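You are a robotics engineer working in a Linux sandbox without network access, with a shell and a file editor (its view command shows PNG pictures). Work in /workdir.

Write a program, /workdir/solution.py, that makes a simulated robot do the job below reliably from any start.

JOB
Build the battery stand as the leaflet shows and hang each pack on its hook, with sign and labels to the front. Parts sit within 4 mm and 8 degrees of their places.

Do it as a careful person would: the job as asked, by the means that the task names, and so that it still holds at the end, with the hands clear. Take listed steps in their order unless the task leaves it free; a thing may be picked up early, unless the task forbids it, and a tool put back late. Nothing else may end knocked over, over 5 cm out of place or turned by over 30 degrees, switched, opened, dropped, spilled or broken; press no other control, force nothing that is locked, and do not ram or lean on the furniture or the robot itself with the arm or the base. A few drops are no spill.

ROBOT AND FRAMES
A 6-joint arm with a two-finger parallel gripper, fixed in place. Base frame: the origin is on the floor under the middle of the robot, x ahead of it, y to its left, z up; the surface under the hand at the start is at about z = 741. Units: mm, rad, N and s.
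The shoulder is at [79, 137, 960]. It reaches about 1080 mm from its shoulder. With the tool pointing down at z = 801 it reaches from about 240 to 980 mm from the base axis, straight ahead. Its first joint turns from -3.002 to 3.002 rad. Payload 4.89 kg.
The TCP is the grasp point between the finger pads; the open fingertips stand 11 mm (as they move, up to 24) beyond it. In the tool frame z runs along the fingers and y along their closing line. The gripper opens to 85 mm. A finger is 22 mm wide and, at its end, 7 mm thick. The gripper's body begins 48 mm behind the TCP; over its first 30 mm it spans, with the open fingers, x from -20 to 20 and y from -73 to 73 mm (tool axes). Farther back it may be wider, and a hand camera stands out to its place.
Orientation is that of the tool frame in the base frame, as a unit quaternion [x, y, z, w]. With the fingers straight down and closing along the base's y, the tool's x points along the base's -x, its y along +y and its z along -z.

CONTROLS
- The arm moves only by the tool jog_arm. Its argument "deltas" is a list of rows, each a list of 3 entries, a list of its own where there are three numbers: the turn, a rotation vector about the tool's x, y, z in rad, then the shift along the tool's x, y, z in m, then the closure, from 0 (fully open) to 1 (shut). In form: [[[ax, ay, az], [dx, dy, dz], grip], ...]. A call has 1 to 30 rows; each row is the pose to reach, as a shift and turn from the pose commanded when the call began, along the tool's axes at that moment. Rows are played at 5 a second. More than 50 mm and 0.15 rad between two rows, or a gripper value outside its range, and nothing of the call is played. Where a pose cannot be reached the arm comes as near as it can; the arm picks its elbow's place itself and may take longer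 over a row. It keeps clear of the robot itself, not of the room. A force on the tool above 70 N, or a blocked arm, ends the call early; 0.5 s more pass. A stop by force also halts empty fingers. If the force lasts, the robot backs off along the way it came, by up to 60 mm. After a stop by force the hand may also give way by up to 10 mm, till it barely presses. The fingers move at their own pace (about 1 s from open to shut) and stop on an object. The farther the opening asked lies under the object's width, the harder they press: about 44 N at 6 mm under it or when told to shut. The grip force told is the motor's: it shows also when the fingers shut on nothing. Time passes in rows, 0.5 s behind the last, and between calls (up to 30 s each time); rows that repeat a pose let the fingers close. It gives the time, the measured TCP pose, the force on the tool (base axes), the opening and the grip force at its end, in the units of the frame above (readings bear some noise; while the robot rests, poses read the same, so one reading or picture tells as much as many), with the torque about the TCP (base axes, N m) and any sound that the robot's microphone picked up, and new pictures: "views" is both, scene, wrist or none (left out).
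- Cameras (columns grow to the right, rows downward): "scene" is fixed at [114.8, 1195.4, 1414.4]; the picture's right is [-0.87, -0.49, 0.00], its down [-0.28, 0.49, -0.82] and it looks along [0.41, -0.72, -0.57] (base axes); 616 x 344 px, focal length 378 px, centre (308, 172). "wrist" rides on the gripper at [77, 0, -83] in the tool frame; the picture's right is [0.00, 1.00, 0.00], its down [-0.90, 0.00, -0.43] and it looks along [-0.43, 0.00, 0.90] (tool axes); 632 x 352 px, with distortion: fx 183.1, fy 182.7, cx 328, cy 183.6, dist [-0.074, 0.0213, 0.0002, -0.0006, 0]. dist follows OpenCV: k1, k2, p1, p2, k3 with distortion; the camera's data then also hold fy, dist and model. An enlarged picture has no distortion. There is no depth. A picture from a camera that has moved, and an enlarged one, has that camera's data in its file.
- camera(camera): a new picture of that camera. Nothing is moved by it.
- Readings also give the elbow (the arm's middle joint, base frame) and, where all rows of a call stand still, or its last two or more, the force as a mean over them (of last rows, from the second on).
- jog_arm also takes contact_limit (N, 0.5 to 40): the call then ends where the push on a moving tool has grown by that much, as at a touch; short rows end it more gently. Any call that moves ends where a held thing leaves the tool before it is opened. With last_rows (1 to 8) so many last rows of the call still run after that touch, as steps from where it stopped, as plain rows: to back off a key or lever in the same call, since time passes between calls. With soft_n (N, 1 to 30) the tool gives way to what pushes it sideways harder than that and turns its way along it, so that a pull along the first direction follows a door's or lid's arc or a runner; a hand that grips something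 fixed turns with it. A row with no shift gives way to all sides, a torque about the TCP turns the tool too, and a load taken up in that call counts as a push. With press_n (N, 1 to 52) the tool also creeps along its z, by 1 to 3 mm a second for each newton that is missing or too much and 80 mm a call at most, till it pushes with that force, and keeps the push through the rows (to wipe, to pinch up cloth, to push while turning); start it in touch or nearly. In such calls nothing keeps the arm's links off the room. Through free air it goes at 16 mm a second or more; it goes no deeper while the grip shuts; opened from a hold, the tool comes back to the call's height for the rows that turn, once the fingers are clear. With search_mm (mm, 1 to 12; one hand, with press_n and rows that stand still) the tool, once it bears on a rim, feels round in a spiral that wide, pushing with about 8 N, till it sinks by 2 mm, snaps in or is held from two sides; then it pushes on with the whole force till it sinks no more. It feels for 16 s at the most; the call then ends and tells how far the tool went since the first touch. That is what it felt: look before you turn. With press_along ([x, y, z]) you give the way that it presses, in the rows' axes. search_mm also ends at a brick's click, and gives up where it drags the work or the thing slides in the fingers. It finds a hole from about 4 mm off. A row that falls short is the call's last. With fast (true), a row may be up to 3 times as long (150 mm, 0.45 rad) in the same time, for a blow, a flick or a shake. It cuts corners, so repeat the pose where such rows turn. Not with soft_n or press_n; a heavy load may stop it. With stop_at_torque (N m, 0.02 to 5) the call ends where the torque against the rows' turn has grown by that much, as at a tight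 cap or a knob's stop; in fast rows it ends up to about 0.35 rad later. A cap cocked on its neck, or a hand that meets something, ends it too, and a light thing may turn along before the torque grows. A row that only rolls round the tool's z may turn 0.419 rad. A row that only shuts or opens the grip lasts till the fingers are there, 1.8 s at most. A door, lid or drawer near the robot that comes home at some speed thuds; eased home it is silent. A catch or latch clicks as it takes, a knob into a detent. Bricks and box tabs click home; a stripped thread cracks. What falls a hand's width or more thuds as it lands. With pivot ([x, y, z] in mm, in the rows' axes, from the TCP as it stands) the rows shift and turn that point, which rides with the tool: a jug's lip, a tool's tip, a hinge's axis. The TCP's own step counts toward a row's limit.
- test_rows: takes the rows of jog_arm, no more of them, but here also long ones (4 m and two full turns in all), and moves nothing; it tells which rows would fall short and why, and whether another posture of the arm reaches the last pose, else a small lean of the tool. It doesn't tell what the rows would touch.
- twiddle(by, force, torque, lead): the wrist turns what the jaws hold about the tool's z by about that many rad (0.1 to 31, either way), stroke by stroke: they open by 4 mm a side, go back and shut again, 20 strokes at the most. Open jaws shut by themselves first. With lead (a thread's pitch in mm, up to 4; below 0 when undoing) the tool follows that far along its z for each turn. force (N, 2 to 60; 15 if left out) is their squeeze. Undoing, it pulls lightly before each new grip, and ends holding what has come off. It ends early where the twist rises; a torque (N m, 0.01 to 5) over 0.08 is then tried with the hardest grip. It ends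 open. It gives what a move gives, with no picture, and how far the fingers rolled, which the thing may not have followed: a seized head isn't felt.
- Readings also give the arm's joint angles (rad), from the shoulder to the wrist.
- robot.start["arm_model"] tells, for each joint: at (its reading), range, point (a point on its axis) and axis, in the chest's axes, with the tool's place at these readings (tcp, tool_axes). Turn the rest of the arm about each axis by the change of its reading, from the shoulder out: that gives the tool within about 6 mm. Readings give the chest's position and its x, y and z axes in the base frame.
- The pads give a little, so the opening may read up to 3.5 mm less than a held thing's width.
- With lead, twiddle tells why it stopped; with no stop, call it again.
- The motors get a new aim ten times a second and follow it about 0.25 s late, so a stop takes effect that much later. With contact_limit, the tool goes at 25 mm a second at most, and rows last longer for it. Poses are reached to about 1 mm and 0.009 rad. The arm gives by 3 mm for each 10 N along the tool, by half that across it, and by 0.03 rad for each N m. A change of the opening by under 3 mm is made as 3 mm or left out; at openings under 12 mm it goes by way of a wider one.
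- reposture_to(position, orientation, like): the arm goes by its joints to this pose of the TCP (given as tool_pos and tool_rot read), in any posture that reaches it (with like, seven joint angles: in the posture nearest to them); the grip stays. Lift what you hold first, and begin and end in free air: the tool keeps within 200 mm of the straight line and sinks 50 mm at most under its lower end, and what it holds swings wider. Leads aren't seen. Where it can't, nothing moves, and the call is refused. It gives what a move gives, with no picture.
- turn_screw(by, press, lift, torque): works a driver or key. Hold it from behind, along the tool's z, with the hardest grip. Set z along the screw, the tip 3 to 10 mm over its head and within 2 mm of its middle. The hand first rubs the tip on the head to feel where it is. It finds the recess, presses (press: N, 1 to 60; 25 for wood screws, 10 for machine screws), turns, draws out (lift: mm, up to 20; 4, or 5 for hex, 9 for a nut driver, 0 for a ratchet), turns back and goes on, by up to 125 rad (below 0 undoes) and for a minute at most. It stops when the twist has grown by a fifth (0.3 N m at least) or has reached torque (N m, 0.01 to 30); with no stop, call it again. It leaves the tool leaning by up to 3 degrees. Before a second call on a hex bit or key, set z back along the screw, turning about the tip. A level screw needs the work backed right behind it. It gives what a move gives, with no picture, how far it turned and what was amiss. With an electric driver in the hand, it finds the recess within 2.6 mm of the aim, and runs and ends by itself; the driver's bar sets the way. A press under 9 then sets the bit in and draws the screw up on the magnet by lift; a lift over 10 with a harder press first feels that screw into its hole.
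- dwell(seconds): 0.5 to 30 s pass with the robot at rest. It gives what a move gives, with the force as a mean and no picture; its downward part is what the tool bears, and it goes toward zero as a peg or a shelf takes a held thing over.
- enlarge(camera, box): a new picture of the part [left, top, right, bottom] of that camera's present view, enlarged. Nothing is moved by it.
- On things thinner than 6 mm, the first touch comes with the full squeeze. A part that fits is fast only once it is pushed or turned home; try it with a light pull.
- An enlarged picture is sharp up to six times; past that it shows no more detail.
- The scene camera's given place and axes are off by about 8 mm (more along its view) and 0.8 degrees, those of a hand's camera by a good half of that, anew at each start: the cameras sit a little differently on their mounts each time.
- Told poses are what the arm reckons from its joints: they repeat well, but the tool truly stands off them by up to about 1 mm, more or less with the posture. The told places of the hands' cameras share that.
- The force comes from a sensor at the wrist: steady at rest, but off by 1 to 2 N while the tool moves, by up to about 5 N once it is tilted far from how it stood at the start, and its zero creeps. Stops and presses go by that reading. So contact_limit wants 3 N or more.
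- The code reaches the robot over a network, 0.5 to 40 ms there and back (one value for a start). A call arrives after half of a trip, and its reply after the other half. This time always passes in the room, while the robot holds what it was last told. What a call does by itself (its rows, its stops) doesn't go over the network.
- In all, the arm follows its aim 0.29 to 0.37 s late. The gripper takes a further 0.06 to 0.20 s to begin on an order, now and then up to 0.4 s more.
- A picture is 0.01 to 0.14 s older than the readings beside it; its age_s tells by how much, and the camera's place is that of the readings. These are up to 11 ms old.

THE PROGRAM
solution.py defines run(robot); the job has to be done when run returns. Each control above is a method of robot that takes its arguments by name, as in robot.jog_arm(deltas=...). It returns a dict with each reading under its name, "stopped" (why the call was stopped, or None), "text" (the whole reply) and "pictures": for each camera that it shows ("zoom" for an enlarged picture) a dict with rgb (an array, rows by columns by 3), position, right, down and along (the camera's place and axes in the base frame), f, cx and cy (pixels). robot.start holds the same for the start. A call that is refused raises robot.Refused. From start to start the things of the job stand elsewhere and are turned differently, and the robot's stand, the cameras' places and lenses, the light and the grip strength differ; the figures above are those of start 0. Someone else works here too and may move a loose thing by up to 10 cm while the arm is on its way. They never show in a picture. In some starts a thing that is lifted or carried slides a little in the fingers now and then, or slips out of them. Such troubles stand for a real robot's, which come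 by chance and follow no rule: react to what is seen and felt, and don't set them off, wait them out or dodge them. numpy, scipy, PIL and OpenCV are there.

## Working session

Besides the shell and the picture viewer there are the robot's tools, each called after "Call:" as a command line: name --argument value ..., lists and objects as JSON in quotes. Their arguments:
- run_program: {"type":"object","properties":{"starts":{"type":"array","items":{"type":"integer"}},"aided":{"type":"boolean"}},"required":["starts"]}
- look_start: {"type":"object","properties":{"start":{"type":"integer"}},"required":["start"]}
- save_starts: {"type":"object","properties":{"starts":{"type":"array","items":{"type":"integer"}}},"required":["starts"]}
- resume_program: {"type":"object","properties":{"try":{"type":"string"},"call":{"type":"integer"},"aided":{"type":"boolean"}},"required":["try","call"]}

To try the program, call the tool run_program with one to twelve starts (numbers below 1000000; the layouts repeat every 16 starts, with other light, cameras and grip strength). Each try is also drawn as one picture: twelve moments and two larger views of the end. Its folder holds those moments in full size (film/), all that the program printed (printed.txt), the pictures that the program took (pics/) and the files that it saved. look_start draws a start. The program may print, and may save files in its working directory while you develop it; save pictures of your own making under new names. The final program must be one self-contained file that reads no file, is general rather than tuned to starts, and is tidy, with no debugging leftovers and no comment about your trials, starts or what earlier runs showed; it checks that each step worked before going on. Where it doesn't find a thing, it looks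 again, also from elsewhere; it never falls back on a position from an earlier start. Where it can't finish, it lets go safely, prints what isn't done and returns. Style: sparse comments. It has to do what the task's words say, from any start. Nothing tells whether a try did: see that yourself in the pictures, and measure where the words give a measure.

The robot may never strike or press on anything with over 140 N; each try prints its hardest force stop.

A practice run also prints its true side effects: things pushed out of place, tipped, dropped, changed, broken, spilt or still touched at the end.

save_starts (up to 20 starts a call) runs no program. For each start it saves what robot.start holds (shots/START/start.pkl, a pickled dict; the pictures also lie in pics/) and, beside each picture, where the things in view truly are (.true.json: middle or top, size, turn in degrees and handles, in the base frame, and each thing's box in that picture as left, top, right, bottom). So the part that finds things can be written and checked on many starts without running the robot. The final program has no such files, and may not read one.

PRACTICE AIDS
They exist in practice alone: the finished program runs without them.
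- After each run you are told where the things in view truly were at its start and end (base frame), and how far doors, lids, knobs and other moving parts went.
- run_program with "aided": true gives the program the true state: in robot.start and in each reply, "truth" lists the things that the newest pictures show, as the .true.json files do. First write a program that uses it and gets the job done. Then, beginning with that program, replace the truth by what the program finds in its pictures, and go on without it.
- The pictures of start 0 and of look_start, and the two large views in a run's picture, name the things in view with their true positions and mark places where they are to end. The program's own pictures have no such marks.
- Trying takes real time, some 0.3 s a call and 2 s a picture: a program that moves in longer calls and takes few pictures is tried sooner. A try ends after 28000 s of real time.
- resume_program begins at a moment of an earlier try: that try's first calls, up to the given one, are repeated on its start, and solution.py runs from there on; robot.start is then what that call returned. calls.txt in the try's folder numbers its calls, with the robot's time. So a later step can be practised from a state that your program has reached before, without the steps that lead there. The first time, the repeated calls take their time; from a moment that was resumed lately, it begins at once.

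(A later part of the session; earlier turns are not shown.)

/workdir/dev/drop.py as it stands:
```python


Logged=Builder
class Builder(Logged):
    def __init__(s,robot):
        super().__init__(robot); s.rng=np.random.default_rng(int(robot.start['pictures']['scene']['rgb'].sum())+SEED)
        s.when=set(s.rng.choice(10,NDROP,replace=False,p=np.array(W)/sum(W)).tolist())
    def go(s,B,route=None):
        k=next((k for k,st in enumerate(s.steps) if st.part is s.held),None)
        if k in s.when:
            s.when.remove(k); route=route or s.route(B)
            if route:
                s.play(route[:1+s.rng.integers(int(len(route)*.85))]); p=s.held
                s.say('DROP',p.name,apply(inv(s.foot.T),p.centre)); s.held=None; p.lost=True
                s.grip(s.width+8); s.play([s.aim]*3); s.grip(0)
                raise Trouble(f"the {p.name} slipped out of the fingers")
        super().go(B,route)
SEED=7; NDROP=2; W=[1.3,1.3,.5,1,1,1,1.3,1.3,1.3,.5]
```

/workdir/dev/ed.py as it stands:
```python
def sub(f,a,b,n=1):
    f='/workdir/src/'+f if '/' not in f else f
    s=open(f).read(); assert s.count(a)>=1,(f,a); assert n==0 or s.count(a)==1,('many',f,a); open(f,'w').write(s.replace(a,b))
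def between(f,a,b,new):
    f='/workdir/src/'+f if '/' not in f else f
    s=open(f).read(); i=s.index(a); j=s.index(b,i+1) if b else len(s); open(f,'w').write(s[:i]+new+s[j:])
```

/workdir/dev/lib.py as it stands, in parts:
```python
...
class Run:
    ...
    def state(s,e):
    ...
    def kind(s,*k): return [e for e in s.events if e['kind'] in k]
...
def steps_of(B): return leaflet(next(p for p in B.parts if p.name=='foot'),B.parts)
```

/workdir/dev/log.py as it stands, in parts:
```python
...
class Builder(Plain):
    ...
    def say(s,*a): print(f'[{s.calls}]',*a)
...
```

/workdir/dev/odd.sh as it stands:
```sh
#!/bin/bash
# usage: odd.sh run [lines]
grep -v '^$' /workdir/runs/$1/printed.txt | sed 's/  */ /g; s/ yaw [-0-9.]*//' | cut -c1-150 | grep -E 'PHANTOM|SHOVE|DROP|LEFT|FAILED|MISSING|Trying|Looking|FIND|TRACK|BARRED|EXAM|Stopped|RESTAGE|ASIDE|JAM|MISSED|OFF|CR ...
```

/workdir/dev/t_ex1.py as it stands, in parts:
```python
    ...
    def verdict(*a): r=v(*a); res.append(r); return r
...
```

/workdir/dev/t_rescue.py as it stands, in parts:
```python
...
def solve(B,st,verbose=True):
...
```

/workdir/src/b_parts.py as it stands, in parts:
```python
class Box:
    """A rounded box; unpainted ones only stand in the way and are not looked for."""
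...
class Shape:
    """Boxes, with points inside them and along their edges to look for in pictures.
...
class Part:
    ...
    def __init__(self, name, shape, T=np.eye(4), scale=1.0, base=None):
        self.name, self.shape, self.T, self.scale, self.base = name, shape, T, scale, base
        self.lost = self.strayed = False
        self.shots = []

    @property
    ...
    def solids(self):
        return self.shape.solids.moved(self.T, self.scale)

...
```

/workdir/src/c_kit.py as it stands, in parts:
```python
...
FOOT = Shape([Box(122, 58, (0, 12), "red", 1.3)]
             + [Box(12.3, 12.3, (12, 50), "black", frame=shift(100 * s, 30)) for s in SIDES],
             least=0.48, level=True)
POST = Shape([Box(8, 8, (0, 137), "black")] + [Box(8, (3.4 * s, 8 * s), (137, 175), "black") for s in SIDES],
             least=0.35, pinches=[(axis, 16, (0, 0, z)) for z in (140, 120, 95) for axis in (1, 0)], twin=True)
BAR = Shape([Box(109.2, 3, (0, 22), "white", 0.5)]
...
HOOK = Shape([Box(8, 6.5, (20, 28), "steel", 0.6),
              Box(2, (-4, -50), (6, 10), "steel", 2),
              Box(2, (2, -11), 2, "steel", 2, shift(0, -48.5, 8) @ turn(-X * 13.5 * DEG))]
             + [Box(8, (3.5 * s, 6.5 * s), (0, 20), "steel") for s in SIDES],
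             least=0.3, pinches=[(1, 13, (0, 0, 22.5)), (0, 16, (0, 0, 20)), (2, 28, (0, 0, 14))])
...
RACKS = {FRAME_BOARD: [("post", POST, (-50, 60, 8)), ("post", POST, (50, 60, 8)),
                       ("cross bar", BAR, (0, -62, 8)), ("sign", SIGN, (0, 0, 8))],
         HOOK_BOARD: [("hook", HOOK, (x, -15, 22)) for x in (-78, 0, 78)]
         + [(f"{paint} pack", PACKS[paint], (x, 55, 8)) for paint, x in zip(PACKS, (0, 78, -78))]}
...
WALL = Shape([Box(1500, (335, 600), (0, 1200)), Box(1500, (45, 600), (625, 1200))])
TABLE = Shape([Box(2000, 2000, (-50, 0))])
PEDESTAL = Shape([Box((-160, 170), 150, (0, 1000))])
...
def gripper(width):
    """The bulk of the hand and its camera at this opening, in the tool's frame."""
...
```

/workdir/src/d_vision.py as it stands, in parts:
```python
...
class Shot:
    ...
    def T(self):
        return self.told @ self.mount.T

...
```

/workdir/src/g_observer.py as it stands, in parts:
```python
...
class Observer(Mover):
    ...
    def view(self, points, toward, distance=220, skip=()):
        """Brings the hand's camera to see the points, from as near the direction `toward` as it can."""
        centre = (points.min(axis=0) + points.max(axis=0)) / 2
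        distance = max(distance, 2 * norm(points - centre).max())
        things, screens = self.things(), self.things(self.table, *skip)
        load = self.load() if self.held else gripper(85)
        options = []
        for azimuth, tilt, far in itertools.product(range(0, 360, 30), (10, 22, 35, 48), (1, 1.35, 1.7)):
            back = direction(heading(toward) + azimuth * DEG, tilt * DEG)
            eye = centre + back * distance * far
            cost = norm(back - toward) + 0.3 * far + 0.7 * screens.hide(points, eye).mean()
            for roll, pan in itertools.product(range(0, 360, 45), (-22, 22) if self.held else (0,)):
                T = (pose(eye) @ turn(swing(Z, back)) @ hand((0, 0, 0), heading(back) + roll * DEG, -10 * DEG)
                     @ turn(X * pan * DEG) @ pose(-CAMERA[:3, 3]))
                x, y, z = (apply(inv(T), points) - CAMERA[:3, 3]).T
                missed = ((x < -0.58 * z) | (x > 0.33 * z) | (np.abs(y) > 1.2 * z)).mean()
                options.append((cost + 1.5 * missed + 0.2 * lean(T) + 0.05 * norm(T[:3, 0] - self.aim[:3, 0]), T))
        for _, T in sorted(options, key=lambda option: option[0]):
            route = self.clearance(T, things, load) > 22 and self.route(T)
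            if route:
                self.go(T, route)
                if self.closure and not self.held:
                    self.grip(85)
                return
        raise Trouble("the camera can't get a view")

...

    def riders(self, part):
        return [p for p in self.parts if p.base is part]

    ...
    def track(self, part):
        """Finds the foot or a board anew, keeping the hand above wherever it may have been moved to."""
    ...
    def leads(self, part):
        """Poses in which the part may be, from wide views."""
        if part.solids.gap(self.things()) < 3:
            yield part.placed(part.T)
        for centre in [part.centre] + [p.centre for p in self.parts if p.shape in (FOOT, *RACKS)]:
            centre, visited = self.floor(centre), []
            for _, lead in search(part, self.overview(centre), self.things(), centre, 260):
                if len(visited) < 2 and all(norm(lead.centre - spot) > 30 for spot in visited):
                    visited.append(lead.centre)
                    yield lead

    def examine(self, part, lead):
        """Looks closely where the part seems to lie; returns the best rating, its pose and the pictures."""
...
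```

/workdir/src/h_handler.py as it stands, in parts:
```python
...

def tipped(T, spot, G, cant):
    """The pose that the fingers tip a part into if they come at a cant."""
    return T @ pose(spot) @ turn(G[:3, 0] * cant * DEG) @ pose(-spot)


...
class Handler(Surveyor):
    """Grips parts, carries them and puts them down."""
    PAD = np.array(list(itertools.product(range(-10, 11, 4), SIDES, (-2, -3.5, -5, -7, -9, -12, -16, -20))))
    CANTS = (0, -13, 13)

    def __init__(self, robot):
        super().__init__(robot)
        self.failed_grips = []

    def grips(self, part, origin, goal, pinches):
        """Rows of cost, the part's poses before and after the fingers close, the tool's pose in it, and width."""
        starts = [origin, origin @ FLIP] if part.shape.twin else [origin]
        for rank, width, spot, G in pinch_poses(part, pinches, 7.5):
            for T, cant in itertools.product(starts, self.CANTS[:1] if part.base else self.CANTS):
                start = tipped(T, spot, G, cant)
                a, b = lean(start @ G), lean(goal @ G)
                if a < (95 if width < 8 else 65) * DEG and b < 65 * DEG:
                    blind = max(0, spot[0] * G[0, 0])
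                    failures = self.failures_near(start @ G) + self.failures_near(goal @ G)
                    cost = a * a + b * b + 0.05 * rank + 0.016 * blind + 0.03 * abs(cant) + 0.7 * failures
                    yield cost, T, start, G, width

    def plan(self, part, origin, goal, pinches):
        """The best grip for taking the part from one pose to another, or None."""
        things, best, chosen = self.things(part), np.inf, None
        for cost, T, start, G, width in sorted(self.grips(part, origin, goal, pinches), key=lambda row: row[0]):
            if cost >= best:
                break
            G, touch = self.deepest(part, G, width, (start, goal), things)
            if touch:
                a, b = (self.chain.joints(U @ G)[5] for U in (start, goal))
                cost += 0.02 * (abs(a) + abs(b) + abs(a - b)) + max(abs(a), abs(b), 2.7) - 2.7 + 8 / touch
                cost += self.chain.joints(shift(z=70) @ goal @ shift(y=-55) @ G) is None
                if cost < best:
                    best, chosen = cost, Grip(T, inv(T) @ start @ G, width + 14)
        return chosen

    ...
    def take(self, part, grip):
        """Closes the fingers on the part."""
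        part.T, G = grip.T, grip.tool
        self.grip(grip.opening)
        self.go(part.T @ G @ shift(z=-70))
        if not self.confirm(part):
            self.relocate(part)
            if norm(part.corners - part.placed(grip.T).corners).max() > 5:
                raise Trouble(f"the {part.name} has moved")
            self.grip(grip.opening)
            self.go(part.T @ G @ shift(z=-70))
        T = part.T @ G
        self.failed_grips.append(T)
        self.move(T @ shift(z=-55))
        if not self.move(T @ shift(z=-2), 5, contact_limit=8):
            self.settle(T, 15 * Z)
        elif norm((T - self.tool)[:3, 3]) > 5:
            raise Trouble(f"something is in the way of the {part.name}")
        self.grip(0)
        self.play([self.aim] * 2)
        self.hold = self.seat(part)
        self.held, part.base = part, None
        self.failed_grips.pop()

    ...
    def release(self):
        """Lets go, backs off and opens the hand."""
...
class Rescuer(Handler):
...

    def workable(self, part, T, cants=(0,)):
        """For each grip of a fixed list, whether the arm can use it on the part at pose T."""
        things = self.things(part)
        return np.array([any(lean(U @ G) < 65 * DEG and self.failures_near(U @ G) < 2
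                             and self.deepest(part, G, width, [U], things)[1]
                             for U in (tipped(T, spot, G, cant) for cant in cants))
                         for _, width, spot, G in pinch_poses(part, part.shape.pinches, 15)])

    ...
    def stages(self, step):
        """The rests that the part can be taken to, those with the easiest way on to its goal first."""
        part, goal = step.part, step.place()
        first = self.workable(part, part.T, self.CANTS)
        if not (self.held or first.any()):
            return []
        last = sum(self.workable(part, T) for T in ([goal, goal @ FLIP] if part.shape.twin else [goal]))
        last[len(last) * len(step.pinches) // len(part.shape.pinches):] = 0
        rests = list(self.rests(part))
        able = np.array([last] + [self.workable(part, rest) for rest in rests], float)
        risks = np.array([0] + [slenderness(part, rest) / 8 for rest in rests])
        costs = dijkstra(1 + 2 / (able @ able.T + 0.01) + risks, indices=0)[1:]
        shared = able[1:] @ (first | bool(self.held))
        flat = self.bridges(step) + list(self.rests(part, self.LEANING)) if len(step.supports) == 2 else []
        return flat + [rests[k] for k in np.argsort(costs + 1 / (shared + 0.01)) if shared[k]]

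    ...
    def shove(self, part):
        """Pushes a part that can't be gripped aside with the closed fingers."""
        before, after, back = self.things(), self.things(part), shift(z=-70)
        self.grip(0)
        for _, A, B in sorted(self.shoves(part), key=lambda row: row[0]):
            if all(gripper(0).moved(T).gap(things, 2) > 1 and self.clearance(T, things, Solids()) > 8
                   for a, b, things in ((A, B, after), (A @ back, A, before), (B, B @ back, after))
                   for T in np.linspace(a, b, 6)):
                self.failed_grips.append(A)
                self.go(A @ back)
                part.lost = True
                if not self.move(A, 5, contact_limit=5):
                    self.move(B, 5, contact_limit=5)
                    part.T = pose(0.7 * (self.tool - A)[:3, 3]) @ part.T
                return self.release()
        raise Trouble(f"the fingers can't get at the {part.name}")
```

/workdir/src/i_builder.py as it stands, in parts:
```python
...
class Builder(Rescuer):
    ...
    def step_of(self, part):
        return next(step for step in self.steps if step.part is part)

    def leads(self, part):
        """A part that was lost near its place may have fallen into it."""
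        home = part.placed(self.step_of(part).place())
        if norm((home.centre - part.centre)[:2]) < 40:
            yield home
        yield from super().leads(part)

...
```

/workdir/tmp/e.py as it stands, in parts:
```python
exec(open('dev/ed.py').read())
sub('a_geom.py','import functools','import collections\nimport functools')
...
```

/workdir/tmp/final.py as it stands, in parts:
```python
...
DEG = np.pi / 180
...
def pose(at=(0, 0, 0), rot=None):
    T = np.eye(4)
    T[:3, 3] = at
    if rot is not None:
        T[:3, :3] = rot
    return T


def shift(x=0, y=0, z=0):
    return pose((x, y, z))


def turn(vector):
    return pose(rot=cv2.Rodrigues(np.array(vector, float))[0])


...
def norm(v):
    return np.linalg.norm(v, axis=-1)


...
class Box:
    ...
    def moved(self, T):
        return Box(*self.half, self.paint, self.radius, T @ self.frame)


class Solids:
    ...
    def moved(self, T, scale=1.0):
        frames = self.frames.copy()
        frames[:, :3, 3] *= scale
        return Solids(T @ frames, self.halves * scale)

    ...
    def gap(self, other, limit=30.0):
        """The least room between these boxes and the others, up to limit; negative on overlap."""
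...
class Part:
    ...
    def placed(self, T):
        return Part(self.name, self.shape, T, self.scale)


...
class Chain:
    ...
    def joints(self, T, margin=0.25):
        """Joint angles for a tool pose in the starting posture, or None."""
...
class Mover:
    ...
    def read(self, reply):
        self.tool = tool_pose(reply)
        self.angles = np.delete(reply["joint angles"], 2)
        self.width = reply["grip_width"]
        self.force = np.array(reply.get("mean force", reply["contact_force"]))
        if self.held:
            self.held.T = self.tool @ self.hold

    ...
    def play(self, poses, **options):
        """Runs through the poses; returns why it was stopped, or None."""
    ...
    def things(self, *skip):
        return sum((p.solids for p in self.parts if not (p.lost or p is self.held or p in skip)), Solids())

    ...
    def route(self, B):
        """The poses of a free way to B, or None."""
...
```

View /workdir/runs/026_start40/film.png

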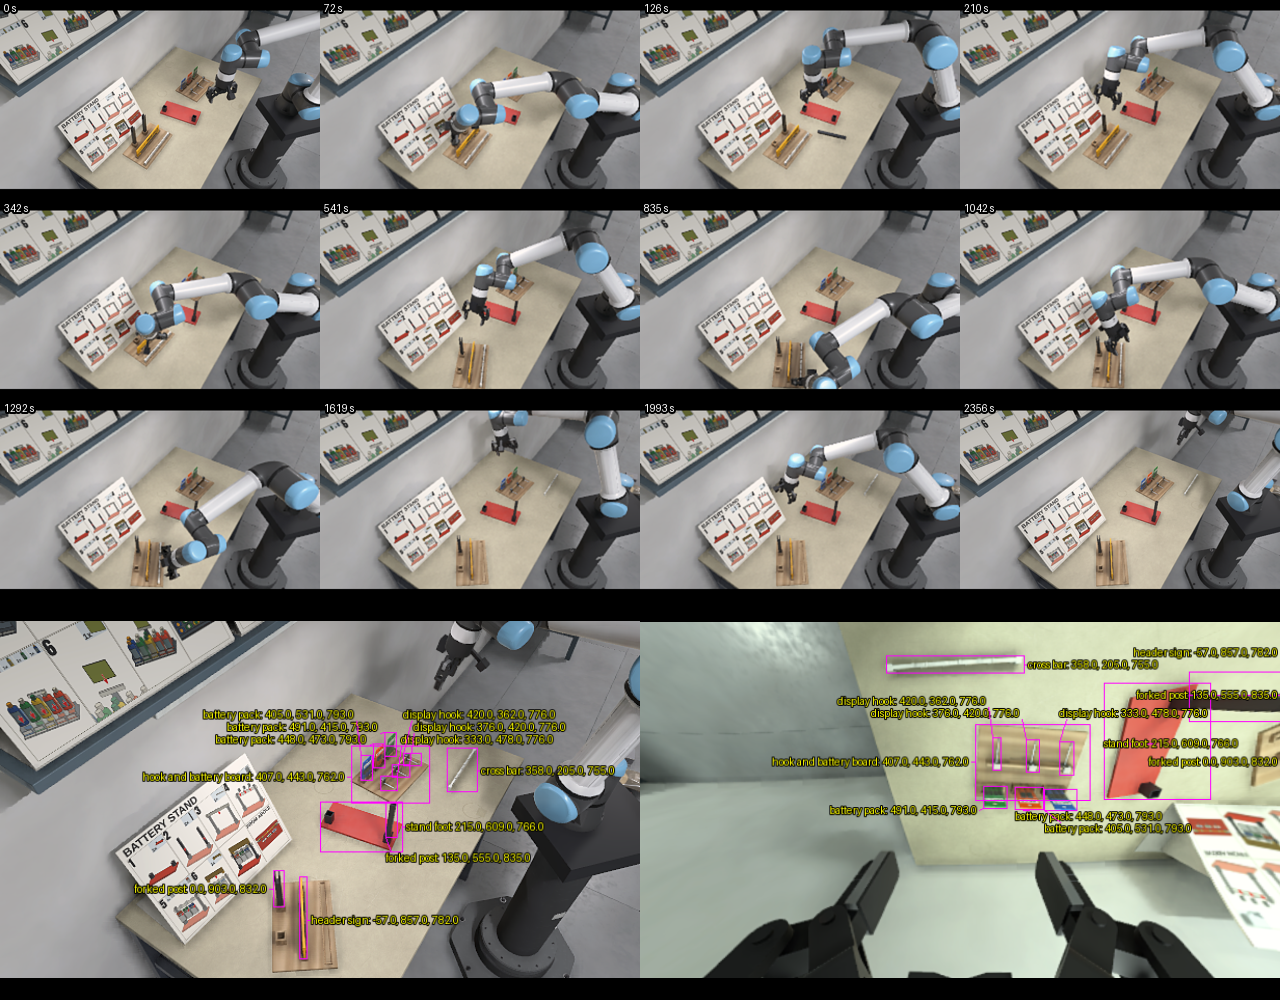

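```bash
cd /workdir && cat dev/span.sh; bash dev/span.sh 026_start40 138 196 | cut -c1-200 | head -30; sed -n '143,178p' runs/026_start40/calls.txt | cut -c1-170
```

```text
#!/bin/bash
# usage: span.sh run from to
grep -v '^$' /workdir/runs/$1/printed.txt | sed 's/  */ /g; s/\[ /[/g' | awk -v a=$2 -v b=$3 '{if(match($0,/^\[[0-9]+\]/)) n=substr($0,2,RLENGTH-2)+0; if(n>=a&&n<=b) print}' | cut -c1-175
[141] closed 14.8
[141] took 14.8 80.7 [0.2 -0.4 -0.1]
[144] DROP post [128.1 224.2 157.2]
Trying again: the post slipped out of the fingers.
[149] ===== post 2 t 239.9
[155] measure foot 0.80 [-0. 0. 0.1][0. 0. 0.] ERR [-0.3 -0.1 0.9] yaw -0.2 tilt 0.0/0 
[155] FIND post [122.2 849.7 900.9]
Trying again: the arm fell short.
[167] ===== post 3 t 278.5
Trying again: the arm fell short.
[169] ===== post 4 t 285.0
[175] measure foot 0.80 [0.1 0.2 0. ][0. 0. -0.] ERR [-0.2 0.1 0.9] yaw -0.2 tilt 0.0/0 
[175] FIND post [122.2 849.7 900.9]
[195] EXAMINE post [9.7 827. 764.4] 0.22 [59.4 764.4 767. ][-80.6 -40.9 16.4] ERR [-115.8 33.5 70.9] yaw -89.7 tilt 89.9/0 BIG
143 231.4 s test_rows
144 232.4 s jog_arm
145 233.4 s jog_arm
146 234.7 s jog_arm
147 235.9 s jog_arm
148 237.9 s jog_arm
149 239.9 s jog_arm
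150 240.1 s test_rows
151 246.3 s jog_arm
152 246.4 s enlarge
153 246.6 s test_rows
154 253.0 s jog_arm
155 253.0 s enlarge
156 253.2 s test_rows
157 256.6 s jog_arm
158 256.6 s enlarge
159 256.9 s test_rows
160 261.9 s jog_arm
161 261.9 s enlarge
162 262.2 s test_rows
163 268.8 s jog_arm
164 271.4 s jog_arm
165 271.4 s enlarge
166 274.7 s test_rows
167 278.5 s jog_arm
168 278.8 s test_rows
169 285.0 s jog_arm
170 285.2 s test_rows
171 291.4 s jog_arm
172 291.4 s enlarge
173 291.7 s test_rows
174 298.1 s jog_arm
175 298.1 s enlarge
176 298.4 s test_rows
177 303.2 s jog_arm
178 303.2 s enlarge
```

View /workdir/runs/026_start42/film.png

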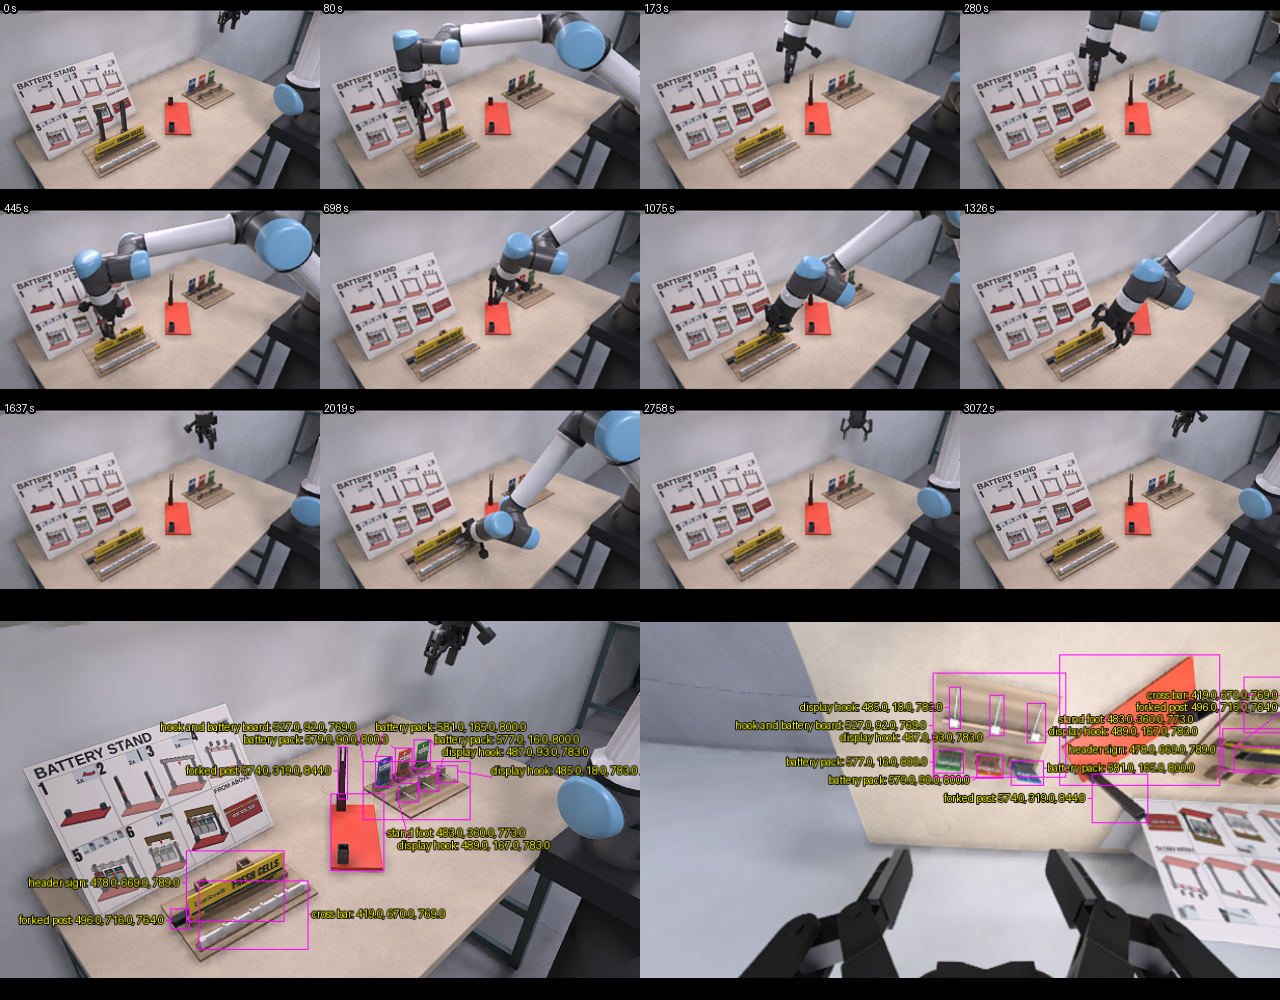

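View /workdir/runs/026_start44/film.png

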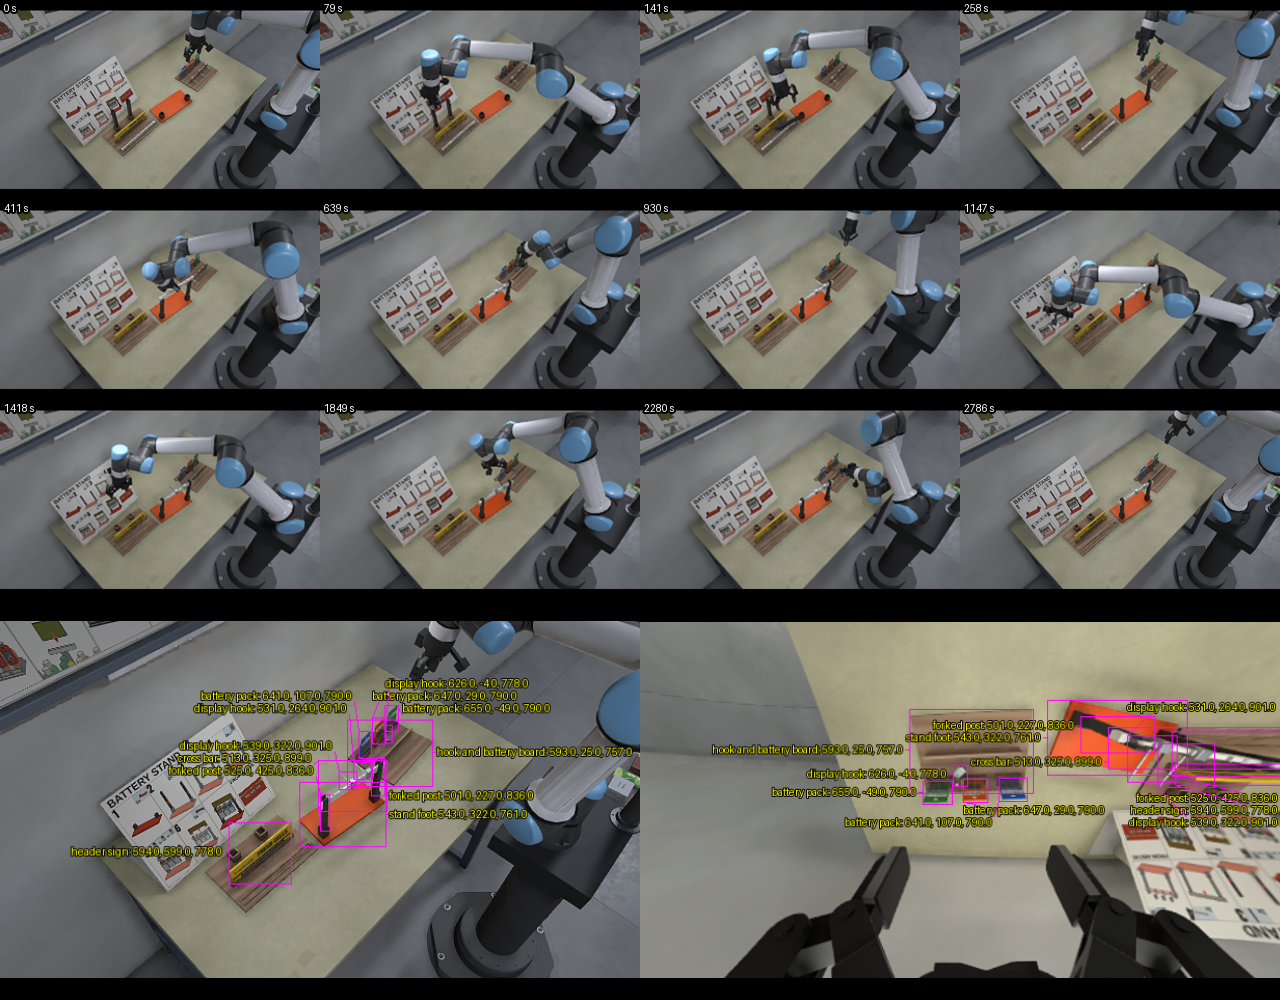

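```bash
cd /workdir && export OMP_NUM_THREADS=1; cat dev/log.py | cut -c1-220; sed -n 64,103p dev/lib.py | cut -c1-220
```

```text
import pickle, time, traceback
np.set_printoptions(precision=1,suppress=True,linewidth=200)
NAMES={'post':'forked post','cross bar':'cross bar','sign':'header sign','hook':'display hook','foot':'stand foot',**{c+' pack':'battery pack' for c in PACKS}}
def show(T): return f'{T[:3,3]}{turn_of(T)/DEG}'
def snap(p):
    n=p.name if p.name!='board' else ('fb' if p.shape.size[0]>260 else 'hb')
    return (n,p.T.copy(),p.scale,p.lost)
Plain=Builder
class Builder(Plain):
    def __init__(s,robot):
        super().__init__(robot); s.log=[]; s.events=[]; s.truth=robot.start.get('truth',[]); s.calls=0; s.last={}
        global ME; ME=s
        class Proxy:
            def __getattr__(_,k): return getattr(robot,k)
            def test_rows(_,**k):
                r=robot.test_rows(**k); s.calls+=1
                if 'body' in r['text']: s.say('BARRED',r['text'][-150:])
                return r
        s.robot=Proxy()
    def say(s,*a): print(f'[{s.calls}]',*a)
    def read(s,reply):
        super().read(reply); s.calls=getattr(s,'calls',0)+1; s.last=reply
        if reply['stopped'] and 'as much as was asked' not in reply['stopped']: s.say('STOPPED',reply['stopped'],s.force)
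        for k in reply:
            if 'sound' in k or 'heard' in k: s.say('SOUND',k,reply[k])
    def zoom(s,camera,box,most=np.inf):
        o=s.robot.enlarge(camera=camera,box=[float(v) for v in box]); pic=o['pictures']['zoom']; s.calls+=1
        cover=s.bulk()+(s.held.solids if s.held else Solids())
        x=Shot(pic,s.mounts[camera],cover,most); x.n=len(s.log); x.truth=s.truth=o.get('truth',[])
        s.log.append(dict(camera=camera,pic={k:v for k,v in pic.items() if k!='rgb'},most=most,cover=(cover.frames,cover.halves),truth=s.truth,tool=s.tool.copy(),width=s.width,angles=s.angles,call=s.calls))
        return x
    def err(s,p,shots=None):
        truth=[t for r in s.log[-(shots or 2):] for t in r['truth']]
        ts=[t for t in truth if t['name']==NAMES.get(p.name) or p.name=='board' and 'board' in t['name']]
        if not ts: return ''
        t=min(ts,key=lambda t:norm(p.centre-t['centre'])); e=(p.centre-t['centre'])@p.T[:3,:3]
        return f'ERR {e} yaw {wrap(2*(heading(p.T[:3,0])-t["yaw"]*DEG))/DEG/2:.1f} tilt {np.arccos(min(1,p.T[2,2]))/DEG:.1f}/{t["tilt"]}'+(' BIG' if norm(e)>2.5 else '')
    def event(s,kind,**kw):
        e=dict(kind=kind,first=len(s.log),parts=[snap(p) for p in s.parts],bases=[s.parts.index(p.base) if p.base else None for p in s.parts],mounts={k:m.T.copy() for k,m in s.mounts.items()},held=s.parts.index(s.held) i
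        s.events.append(e); s.scores=[]; return e
    def match(s,part,T,shots,room,search=True,**kw):
        r=super().match(part,T,shots,room,search,**kw); getattr(s,'scores',[]).append((part,r[0])); return r
    def measure(s,*parts):
        e=s.event('measure',index=[s.parts.index(p) for p in parts]); T0=[p.T for p in parts]
        r=super().measure(*parts); e['shots']=[[x.n for x in p.shots] for p in parts]; e['after']=[p.T for p in parts]
        for p,T in zip(parts,T0):
            s.say('measure',p.name,'%.2f'%max(v for q,v in s.scores if q is p),'MISSING' if p in r else show(inv(T)@p.T),s.err(p,2*len(parts)),'mark %.2f'%markings(p,p.shots,s.screens(p)) if p.shape.marks else '')
        return r
    def confirm(s,p):
        e=s.event('confirm',index=s.parts.index(p),shots=[x.n for x in p.shots]); T=p.T; r=super().confirm(p); e['after']=p.T
        s.say('confirm',p.name,'%.2f'%s.scores[0][1],show(inv(T)@p.T) if r else 'FAILED',s.err(p)); return r
    def regauge(s):
        p=s.held; e=s.event('regauge',index=s.parts.index(p)); T=p.T; t=time.process_time(); super().regauge(); e['after']=p.T
        s.say('regauge',p.name,show(inv(T)@p.T),s.err(p),'w',s.width,s.last['gripper_force'],'%.1fs'%(time.process_time()-t))
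    def find(s,p):
        s.event('find',index=s.parts.index(p)); s.say('FIND',p.name,p.centre); super().find(p)
    def examine(s,p,lead):
        s.event('examine',index=s.parts.index(p),lead=lead.T); r=super().examine(p,lead)
        s.say('EXAMINE',p.name,lead.centre,'%.2f'%r[0],show(r[1]),s.err(p.placed(r[1]),3)); return r
    def spot(s,part,*a):
        s.event('spot'); r=super().spot(part,*a); s.say('spot',part.name,r and (r.centre,round(r.scale,3),s.err(r,9),'%.2f'%s.match(r,r.T,a[1],slack(r.shape),False)[0])); return r
    def sight_fingers(s):
        s.event('fingers'); r=super().sight_fingers(); m=s.mounts['wrist']; s.say('fingers',show(m.T),'%.2f'%fit(r,{m:leeway(.01)},search=False)); return r
    def calibrate(s,foot,fingers,shots):
        s.event('calibrate',shots=[x.n for x in shots])
        try: super().calibrate(foot,fingers,shots)
        finally: s.say('calibrate',show(s.mounts['wrist'].T),'%.4f'%foot.scale,[t['size'][0]/244 for t in s.truth if t['name']=='stand foot'][:1],s.err(foot),[round(float(v),2) for _,v in s.scores])
    def sight_scene(s,parts):
        s.event('scene'); super().sight_scene(parts); s.say('scene',show(s.mounts['scene'].T))
    def track(s,p):
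        s.event('track',index=s.parts.index(p)); T=p.T; super().track(p); s.say('TRACK',p.name,show(inv(T)@p.T),s.err(p,3))
    def take(s,part,g):
        s.say('take',part.name,show(g.tool),'lean %.0f'%(lean(g.T@g.tool)/DEG),'open %.0f'%g.opening); super().take(part,g); s.say('  took',s.width,s.last['gripper_force'],s.force)
    def lower(s,*h):
        r=super().lower(*h); s.say('  lower left %.1f'%r,s.force,s.last['moment'],'JAM' if r>3 else ''); return r
    def weigh(s):
        r=super().weigh(); s.weighs.append(r); return r
    weighs=[]
    def hang(s,step,x,z):
        s.weighs=[]; r=super().hang(step,x,z); s.say('  hang',x,z,r or 'MISSED',*[(w-s.weighs[0])@step.place()[:3,:3] for w in s.weighs[1:]]); return r
    def restage(s,st): p=st.part; s.event('restage',index=s.parts.index(p)); s.say('RESTAGE',p.name,p.T[2,:3],apply(inv(s.wall.T),p.centre)); super().restage(st); s.say('  LEFT',p.T[2,:3],apply(inv(s.wall.T),p.centre))
    def shove(s,p): s.say('SHOVE',p.name); super().shove(p)
    def seat(s,p): s.say('  closed',s.width); return super().seat(p)
    def put_aside(s): s.say('ASIDE'); super().put_aside()
    def check(s,step):
        super().check(step); s.say('check',step.part.name,step.checked or 'OFF',(step.part.centre-step.part.placed(step.place()).centre)@s.foot.T[:3,:3])
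    def perform(s,step):
        s.say('=====',step.part.name,step.tries,'t',s.last['clock']); super().perform(step)
    def inspect(s):
        s.say('===== inspect'); super().inspect()
plain_run=run
def run(robot):
    try: plain_run(robot)
    except Exception: print('CRASH',traceback.format_exc())
    pickle.dump((ME.log,ME.events),open('data.pkl','wb'))
    print('\n'*3000)
    return L
SETS=[f for f in sorted(glob.glob('/workdir/runs/01[12]_*/data.pkl')) if os.path.getsize(f)>1e5]
class Run:
    def __init__(s,d):
        s.d=d=d if d.startswith('/') else '/workdir/runs/'+d; s.name=d.split('/')[-1].replace('_start','/')
        s.log,s.events=pickle.load(open(d+'/data.pkl','rb')); s.files=sorted(glob.glob(d+'/pics/*_zoom.png'),key=lambda f:int(f.split('/')[-1].split('_')[0]))
    def rgb(s,n):
        r=s.log[n]
        return cv2.imdecode(r['jpg'],1) if 'jpg' in r else np.array(Image.open(s.files[n]).convert('RGB'))
    def shot(s,n,mounts):
        r=s.log[n]; x=Shot({**r['pic'],'rgb':s.rgb(n)},mounts[r['camera']],Solids(*r['cover']),r['most']); x.truth=r['truth']; x.n=n; return x
    def state(s,e):
        B=Builder.__new__(Builder); B.parts=[]
        for n,T,sc,lost in e['parts']:
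            p=Part(n,SH[n],T,sc); p.lost=lost; B.parts.append(p)
            if n=='leaflet' and s.name<'015':
                t=[t for r in s.log for t in r['truth'] if 'leaf' in t['name']][0]; p.T=upright(np.r_[t['centre'][:2],t['foot_top_z'][0]],t['yaw']*DEG)
        B.chain=Chain(pickle.load(open('/workdir/shots/%d/start.pkl'%(int(s.name.split('/')[1])%16),'rb'))); B.failed_grips=[]; B.robot=type('R',(),dict(test_rows=lambda **k:dict(text=''))); B.table=B.parts[0]; B.closure
        for k,T in e['mounts'].items(): B.mounts[k]=Mount(); B.mounts[k].T=T
        r=s.log[min(e['first'],len(s.log)-1)]; B.tool=e.get('tool',r['tool']); B.width=e.get('width',r['width']); B.aim=B.tool
        for p,b in zip(B.parts,e.get('bases',[])): p.base=None if b is None else B.parts[b]
        B.held=None if e['held'] is None else B.parts[e['held']]
        if B.held: B.hold=inv(B.tool)@B.held.T
        B.shot=lambda n:s.shot(n,B.mounts); it=itertools.count(e['first'])
        B.look=lambda *a,**k:B.shot(next(it)); B.view=B.go=lambda *a,**k:None; B.tour=lambda p,az,*a,**k:az
        return B
    def kind(s,*k): return [e for e in s.events if e['kind'] in k]
def runs(pat): return [Run(os.path.dirname(f)) for p in pat.split(',') for f in sorted(glob.glob(f'/workdir/runs/{p}*/data.pkl'.replace('/*/','/')))]
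def true_of(p,shots):
    ts=[t for x in shots for t in x.truth if t['name']==NAMES[p.name]]
    return min(ts,key=lambda t:norm(p.centre-t['centre'])) if ts else None
def label(im,t):
    im=np.ascontiguousarray(im); cv2.putText(im,t,(3,14),0,.45,(0,0,0),3); cv2.putText(im,t,(3,14),0,.45,(255,255,0),1); return im
def fitto(im,w,h):
    k=min(w/im.shape[1],h/im.shape[0]); return cv2.resize(im,None,fx=k,fy=k,interpolation=cv2.INTER_AREA if k<1 else cv2.INTER_CUBIC)
def gaps(B,T,load,skip=()):
    q=B.chain.joints(T,-.1)
    if q is None: return None
    return q,[(p.name,round(float(g),1)) for p in B.parts if p is not B.held and p not in skip and (g:=load.moved(T).gap(p.solids))<10],[(p.name,round(float(g),1)) for p in B.parts if p is not B.held and (g:=B.chain.link
def steps_of(B): return leaflet(next(p for p in B.parts if p.name=='foot'),B.parts)
```

```bash
cd /workdir && export OMP_NUM_THREADS=1; python - <<'E'
exec(open('dev/ed.py').read())
f='src/h_handler.py'
sub(f,'''def tipped(T, spot, G, cant):
    """The pose that the fingers tip a part into if they come at a cant."""
    return T @ pose(spot) @ turn(G[:3, 0] * cant * DEG) @ pose(-spot)
''','''def skews(part):
    """Pairs of the degrees by which the closing fingers may tip the part and twist it."""
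    twists = (-36, -18, 18, 36) if part.shape is HOOK else ()
    return [(0, 0)] if part.base else [(0, 0), (-13, 0), (13, 0)] + [(0, twist) for twist in twists]


def squared(T, spot, G, skew):
    """The pose that the fingers press a part into if they come askew."""
    return T @ pose(spot) @ turn((G[:3, 0] * skew[0] + T[2, :3] * skew[1]) * DEG) @ pose(-spot)
''')
sub(f,'''    CANTS = (0, -13, 13)
''','')
sub(f,'''            for T, cant in itertools.product(starts, self.CANTS[:1] if part.base else self.CANTS):
                start = tipped(T, spot, G, cant)
''','''            for T, skew in itertools.product(starts, skews(part)):
                start = squared(T, spot, G, skew)
''')
sub(f,'0.03 * abs(cant)','0.03 * norm(skew)')
sub(f,'''            if touch:
''','''            if touch and gripper(width + 14).moved(start @ G).gap(part.placed(T).solids) > 0.5:
''')
sub(f,'''    def workable(self, part, T, cants=(0,)):''','''    def workable(self, part, T, askew=False):''')
sub(f,'''        things = self.things(part)
        return np.array([any(''','''        things, ways = self.things(part), skews(part) if askew else [(0, 0)]
        return np.array([any(''')
sub(f,'''for U in (tipped(T, spot, G, cant) for cant in cants))''','''for U in (squared(T, spot, G, skew) for skew in ways))''')
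sub(f,'self.workable(part, part.T, self.CANTS)','self.workable(part, part.T, askew=True)')
sub('src/c_kit.py','''             least=0.35, pinches=[(axis, 16, (0, 0, z)) for z in (140, 120, 95) for axis in (1, 0)], twin=True)''','''             least=0.35, twin=True,
             pinches=[(axis, 16, (0, 0, z)) for z in (140, 120, 95, 167, 30, 8) for axis in (1, 0)])''')
E
cat > dev/t_rescue4.py <<'E'
__name__='x'; exec(open('/workdir/dev/t_rescue.py').read())
for a in sys.argv[1:]:
    r,n=a.split(':'); R=Run(r)
    for e in R.kind('restage')[:int(n)]:
        B=R.state(e); p=B.parts[e['index']]; st=[s for s in steps_of(B) if s.part is p][0]
        print(r,e['call'],p.name,solve(B,st),flush=True)
E
timeout 560 python dev/t_rescue4.py 026_start44:3 & timeout 560 python dev/t_rescue4.py 026_start42:4; wait
```

```text
026_start44 414 hook [ 0 -1  0]@[ 484 -192] [0 0 1]@[-169 -234] GO(0,0,w27) 42s
026_start44 437 hook [ 0 -1  0]@[ 484 -192] [0 0 1]@[-169 -234] GO(0,0,w27) 42s
026_start44 460 hook [ 0 -1  0]@[ 484 -192] [0 0 1]@[-169 -234] GO(0,0,w27) 43s
026_start42 129 post SHOVE 35/10 SHOVE 35/10 SHOVE 35/10 [0 1 0]@[-330 -190] GO(45,45,w29) 132s
026_start42 171 post SHOVE 35/10 SHOVE 35/10 SHOVE 35/10 [ 0 -1  0]@[-330 -190] GO(45,45,w29) 128s
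026_start42 292 post SHOVE 35/10 SHOVE 35/10 [0 1 0]@[-330 -190] GO(45,45,w29) 119s
026_start42 318 post SHOVE 35/10 [ 0 -1  0]@[-330 -190] GO(45,45,w29) 107s
```

```bash
cd /workdir && export OMP_NUM_THREADS=1; python - <<'E'
exec(open('dev/ed.py').read())
f='src/h_handler.py'
sub(f,'''                    part.T = pose(0.7 * (self.tool - A)[:3, 3]) @ part.T
                return self.release()
''','''                    part.T = pose(0.7 * (self.tool - A)[:3, 3]) @ part.T
                self.release()
                return self.track(min(self.carriers(), key=lambda carrier: norm(carrier.centre - part.centre)))
''')
sub(f,'''        self.held, part.base = part, None
''','''        self.held, part.base, part.source = part, None, part.T
''')
sub('src/b_parts.py','''        self.shots = []
''','''        self.shots, self.source = [], None
''')
g='src/g_observer.py'
sub(g,'''[p.centre for p in self.parts if p.shape in (FOOT, *RACKS)]''','''[carrier.centre for carrier in self.carriers()]''')
sub(g,'''    def riders(self, part):''','''    def carriers(self):
        return [p for p in self.parts if p.shape in (FOOT, *RACKS)]

    def riders(self, part):''')
sub(g,'''        things, screens = self.things(), self.things(self.table, *skip)
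''','''        # A lost part may stand upright anywhere.
        height = max((p.shape.size[2] - 8 for p in self.parts if p.lost and p.shape.painted), default=0)
        things, screens = self.things() + self.table.solids.moved(shift(z=height)), self.things(self.table, *skip)
''')
sub('src/c_kit.py','TABLE = Shape([Box(2000, 2000, (-50, 0))])','TABLE = Shape([Box(2000, 2000, (-200, 0))])')
sub('src/i_builder.py','''        """A part that was lost near its place may have fallen into it."""
        home = part.placed(self.step_of(part).place())
        if norm((home.centre - part.centre)[:2]) < 40:
            yield home
''','''        """A part that was lost near its place, or near where it was taken, may have fallen in there."""
        for T in (self.step_of(part).place(), part.source):
            if T is not None and norm((part.placed(T).centre - part.centre)[:2]) < 40:
                yield part.placed(T)
''')
sub('/workdir/dev/log.py','''                if 'body' in r['text']: s.say('BARRED',r['text'][-150:])
''','''                s.verdict=r['text']
                if 'body' in r['text']: s.say('BARRED',r['text'][-150:])
                elif 'short' in r['text']: s.say('VERDICT',r['text'][:400])
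''')
sub('/workdir/dev/log.py','''    def zoom(s,''','''    def play(s,poses,**k):
        r=super().play(poses,**k)
        if r=='the arm fell short': s.say('SHORT',s.verdict[:500],'|',s.last['text'][:900].replace('\\n',' '))
        return r
    def zoom(s,''')
E
grep -h "fell short" runs/02[0-6]*/printed.txt | sort | uniq -c; grep -l "fell short" runs/02[0-6]*/printed.txt; grep -h BARRED runs/02[3-6]*/printed.txt | cut -c1-220 | head -5
cat > tmp/t.py <<'E'
exec(open('/workdir/dev/lib.py').read())
R=Run('026_start40')
e=[e for e in R.kind('examine') if e['call']>150][0]; print(e['call'])
B=R.state(e); p=B.parts[e['index']]; lead=p.placed(e['lead']); print(lead.centre, B.chain.joints(B.tool))
del B.view,B.tour
def go(T,route):
    for U in route[::3]+[route[-1]]: print(U[:3,3],B.chain.joints(U,-.1))
    B.aim=B.tool=T; raise SystemExit
B.go=go; p.lost=False; B.parts.remove(p)
B.examine(p,lead)
E
python tmp/t.py
```

```text
      6 Trying again: the arm fell short.
runs/024_start13/printed.txt
runs/024_start26/printed.txt
runs/026_start40/printed.txt
[254] BARRED y 0.0 mm and 0.052 rad; no clear posture reaches the last pose from here; it does with the tool turned by [0.262, 0.017, 0.0] rad about the base axes)
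[255] BARRED y 1.0 mm and 0.087 rad; no clear posture reaches the last pose from here; it does with the tool turned by [0.262, 0.017, 0.0] rad about the base axes)
[256] BARRED y 1.0 mm and 0.175 rad; no clear posture reaches the last pose from here; it does with the tool turned by [0.262, 0.017, 0.0] rad about the base axes)
[257] BARRED y 1.0 mm and 0.122 rad; no clear posture reaches the last pose from here; it does with the tool turned by [0.262, 0.017, 0.0] rad about the base axes)
[258] BARRED y 2.0 mm and 0.105 rad; no clear posture reaches the last pose from here; it does with the tool turned by [0.262, 0.017, 0.0] rad about the base axes)
165
[ -2.46 835.41 765.54] [1.46 1.03 0.32 1.35 1.78 1.53]
[  74.05  850.37 1018.7 ] [1.44 1.02 0.35 1.36 1.72 1.58]
[ 78.06 844.85 983.92] [1.39 1.03 0.41 1.36 1.56 1.73]
[ 82.01 839.31 949.13] [1.34 1.05 0.45 1.34 1.41 1.87]
[ 85.92 833.76 914.35] [1.29 1.09 0.46 1.3  1.26 1.99]
[ 89.76 828.18 879.56] [1.24 1.15 0.45 1.23 1.13 2.1 ]
[ 91.04 826.32 867.97] [1.23 1.18 0.43 1.19 1.08 2.13]
[ 91.04 826.32 867.97] [1.23 1.18 0.43 1.19 1.08 2.13]
```

```bash
cd /workdir && cat src/*.py dev/log.py dev/drop.py > solution.py; python -c "import solution"; sed -i 's/PHANTOM|/SHORT|/' dev/odd.sh; cat > dev/judge.py <<'E'
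import sys,glob,json,os
for d in sorted(glob.glob('/workdir/runs/%s_*'%sys.argv[1]))[:1]: print(os.listdir(d))
E
python dev/judge.py 026
```

```text
['film', 'calls.txt', 'solution.py', 'data.pkl', 'printed.txt', 'pics', 'film.png']
```

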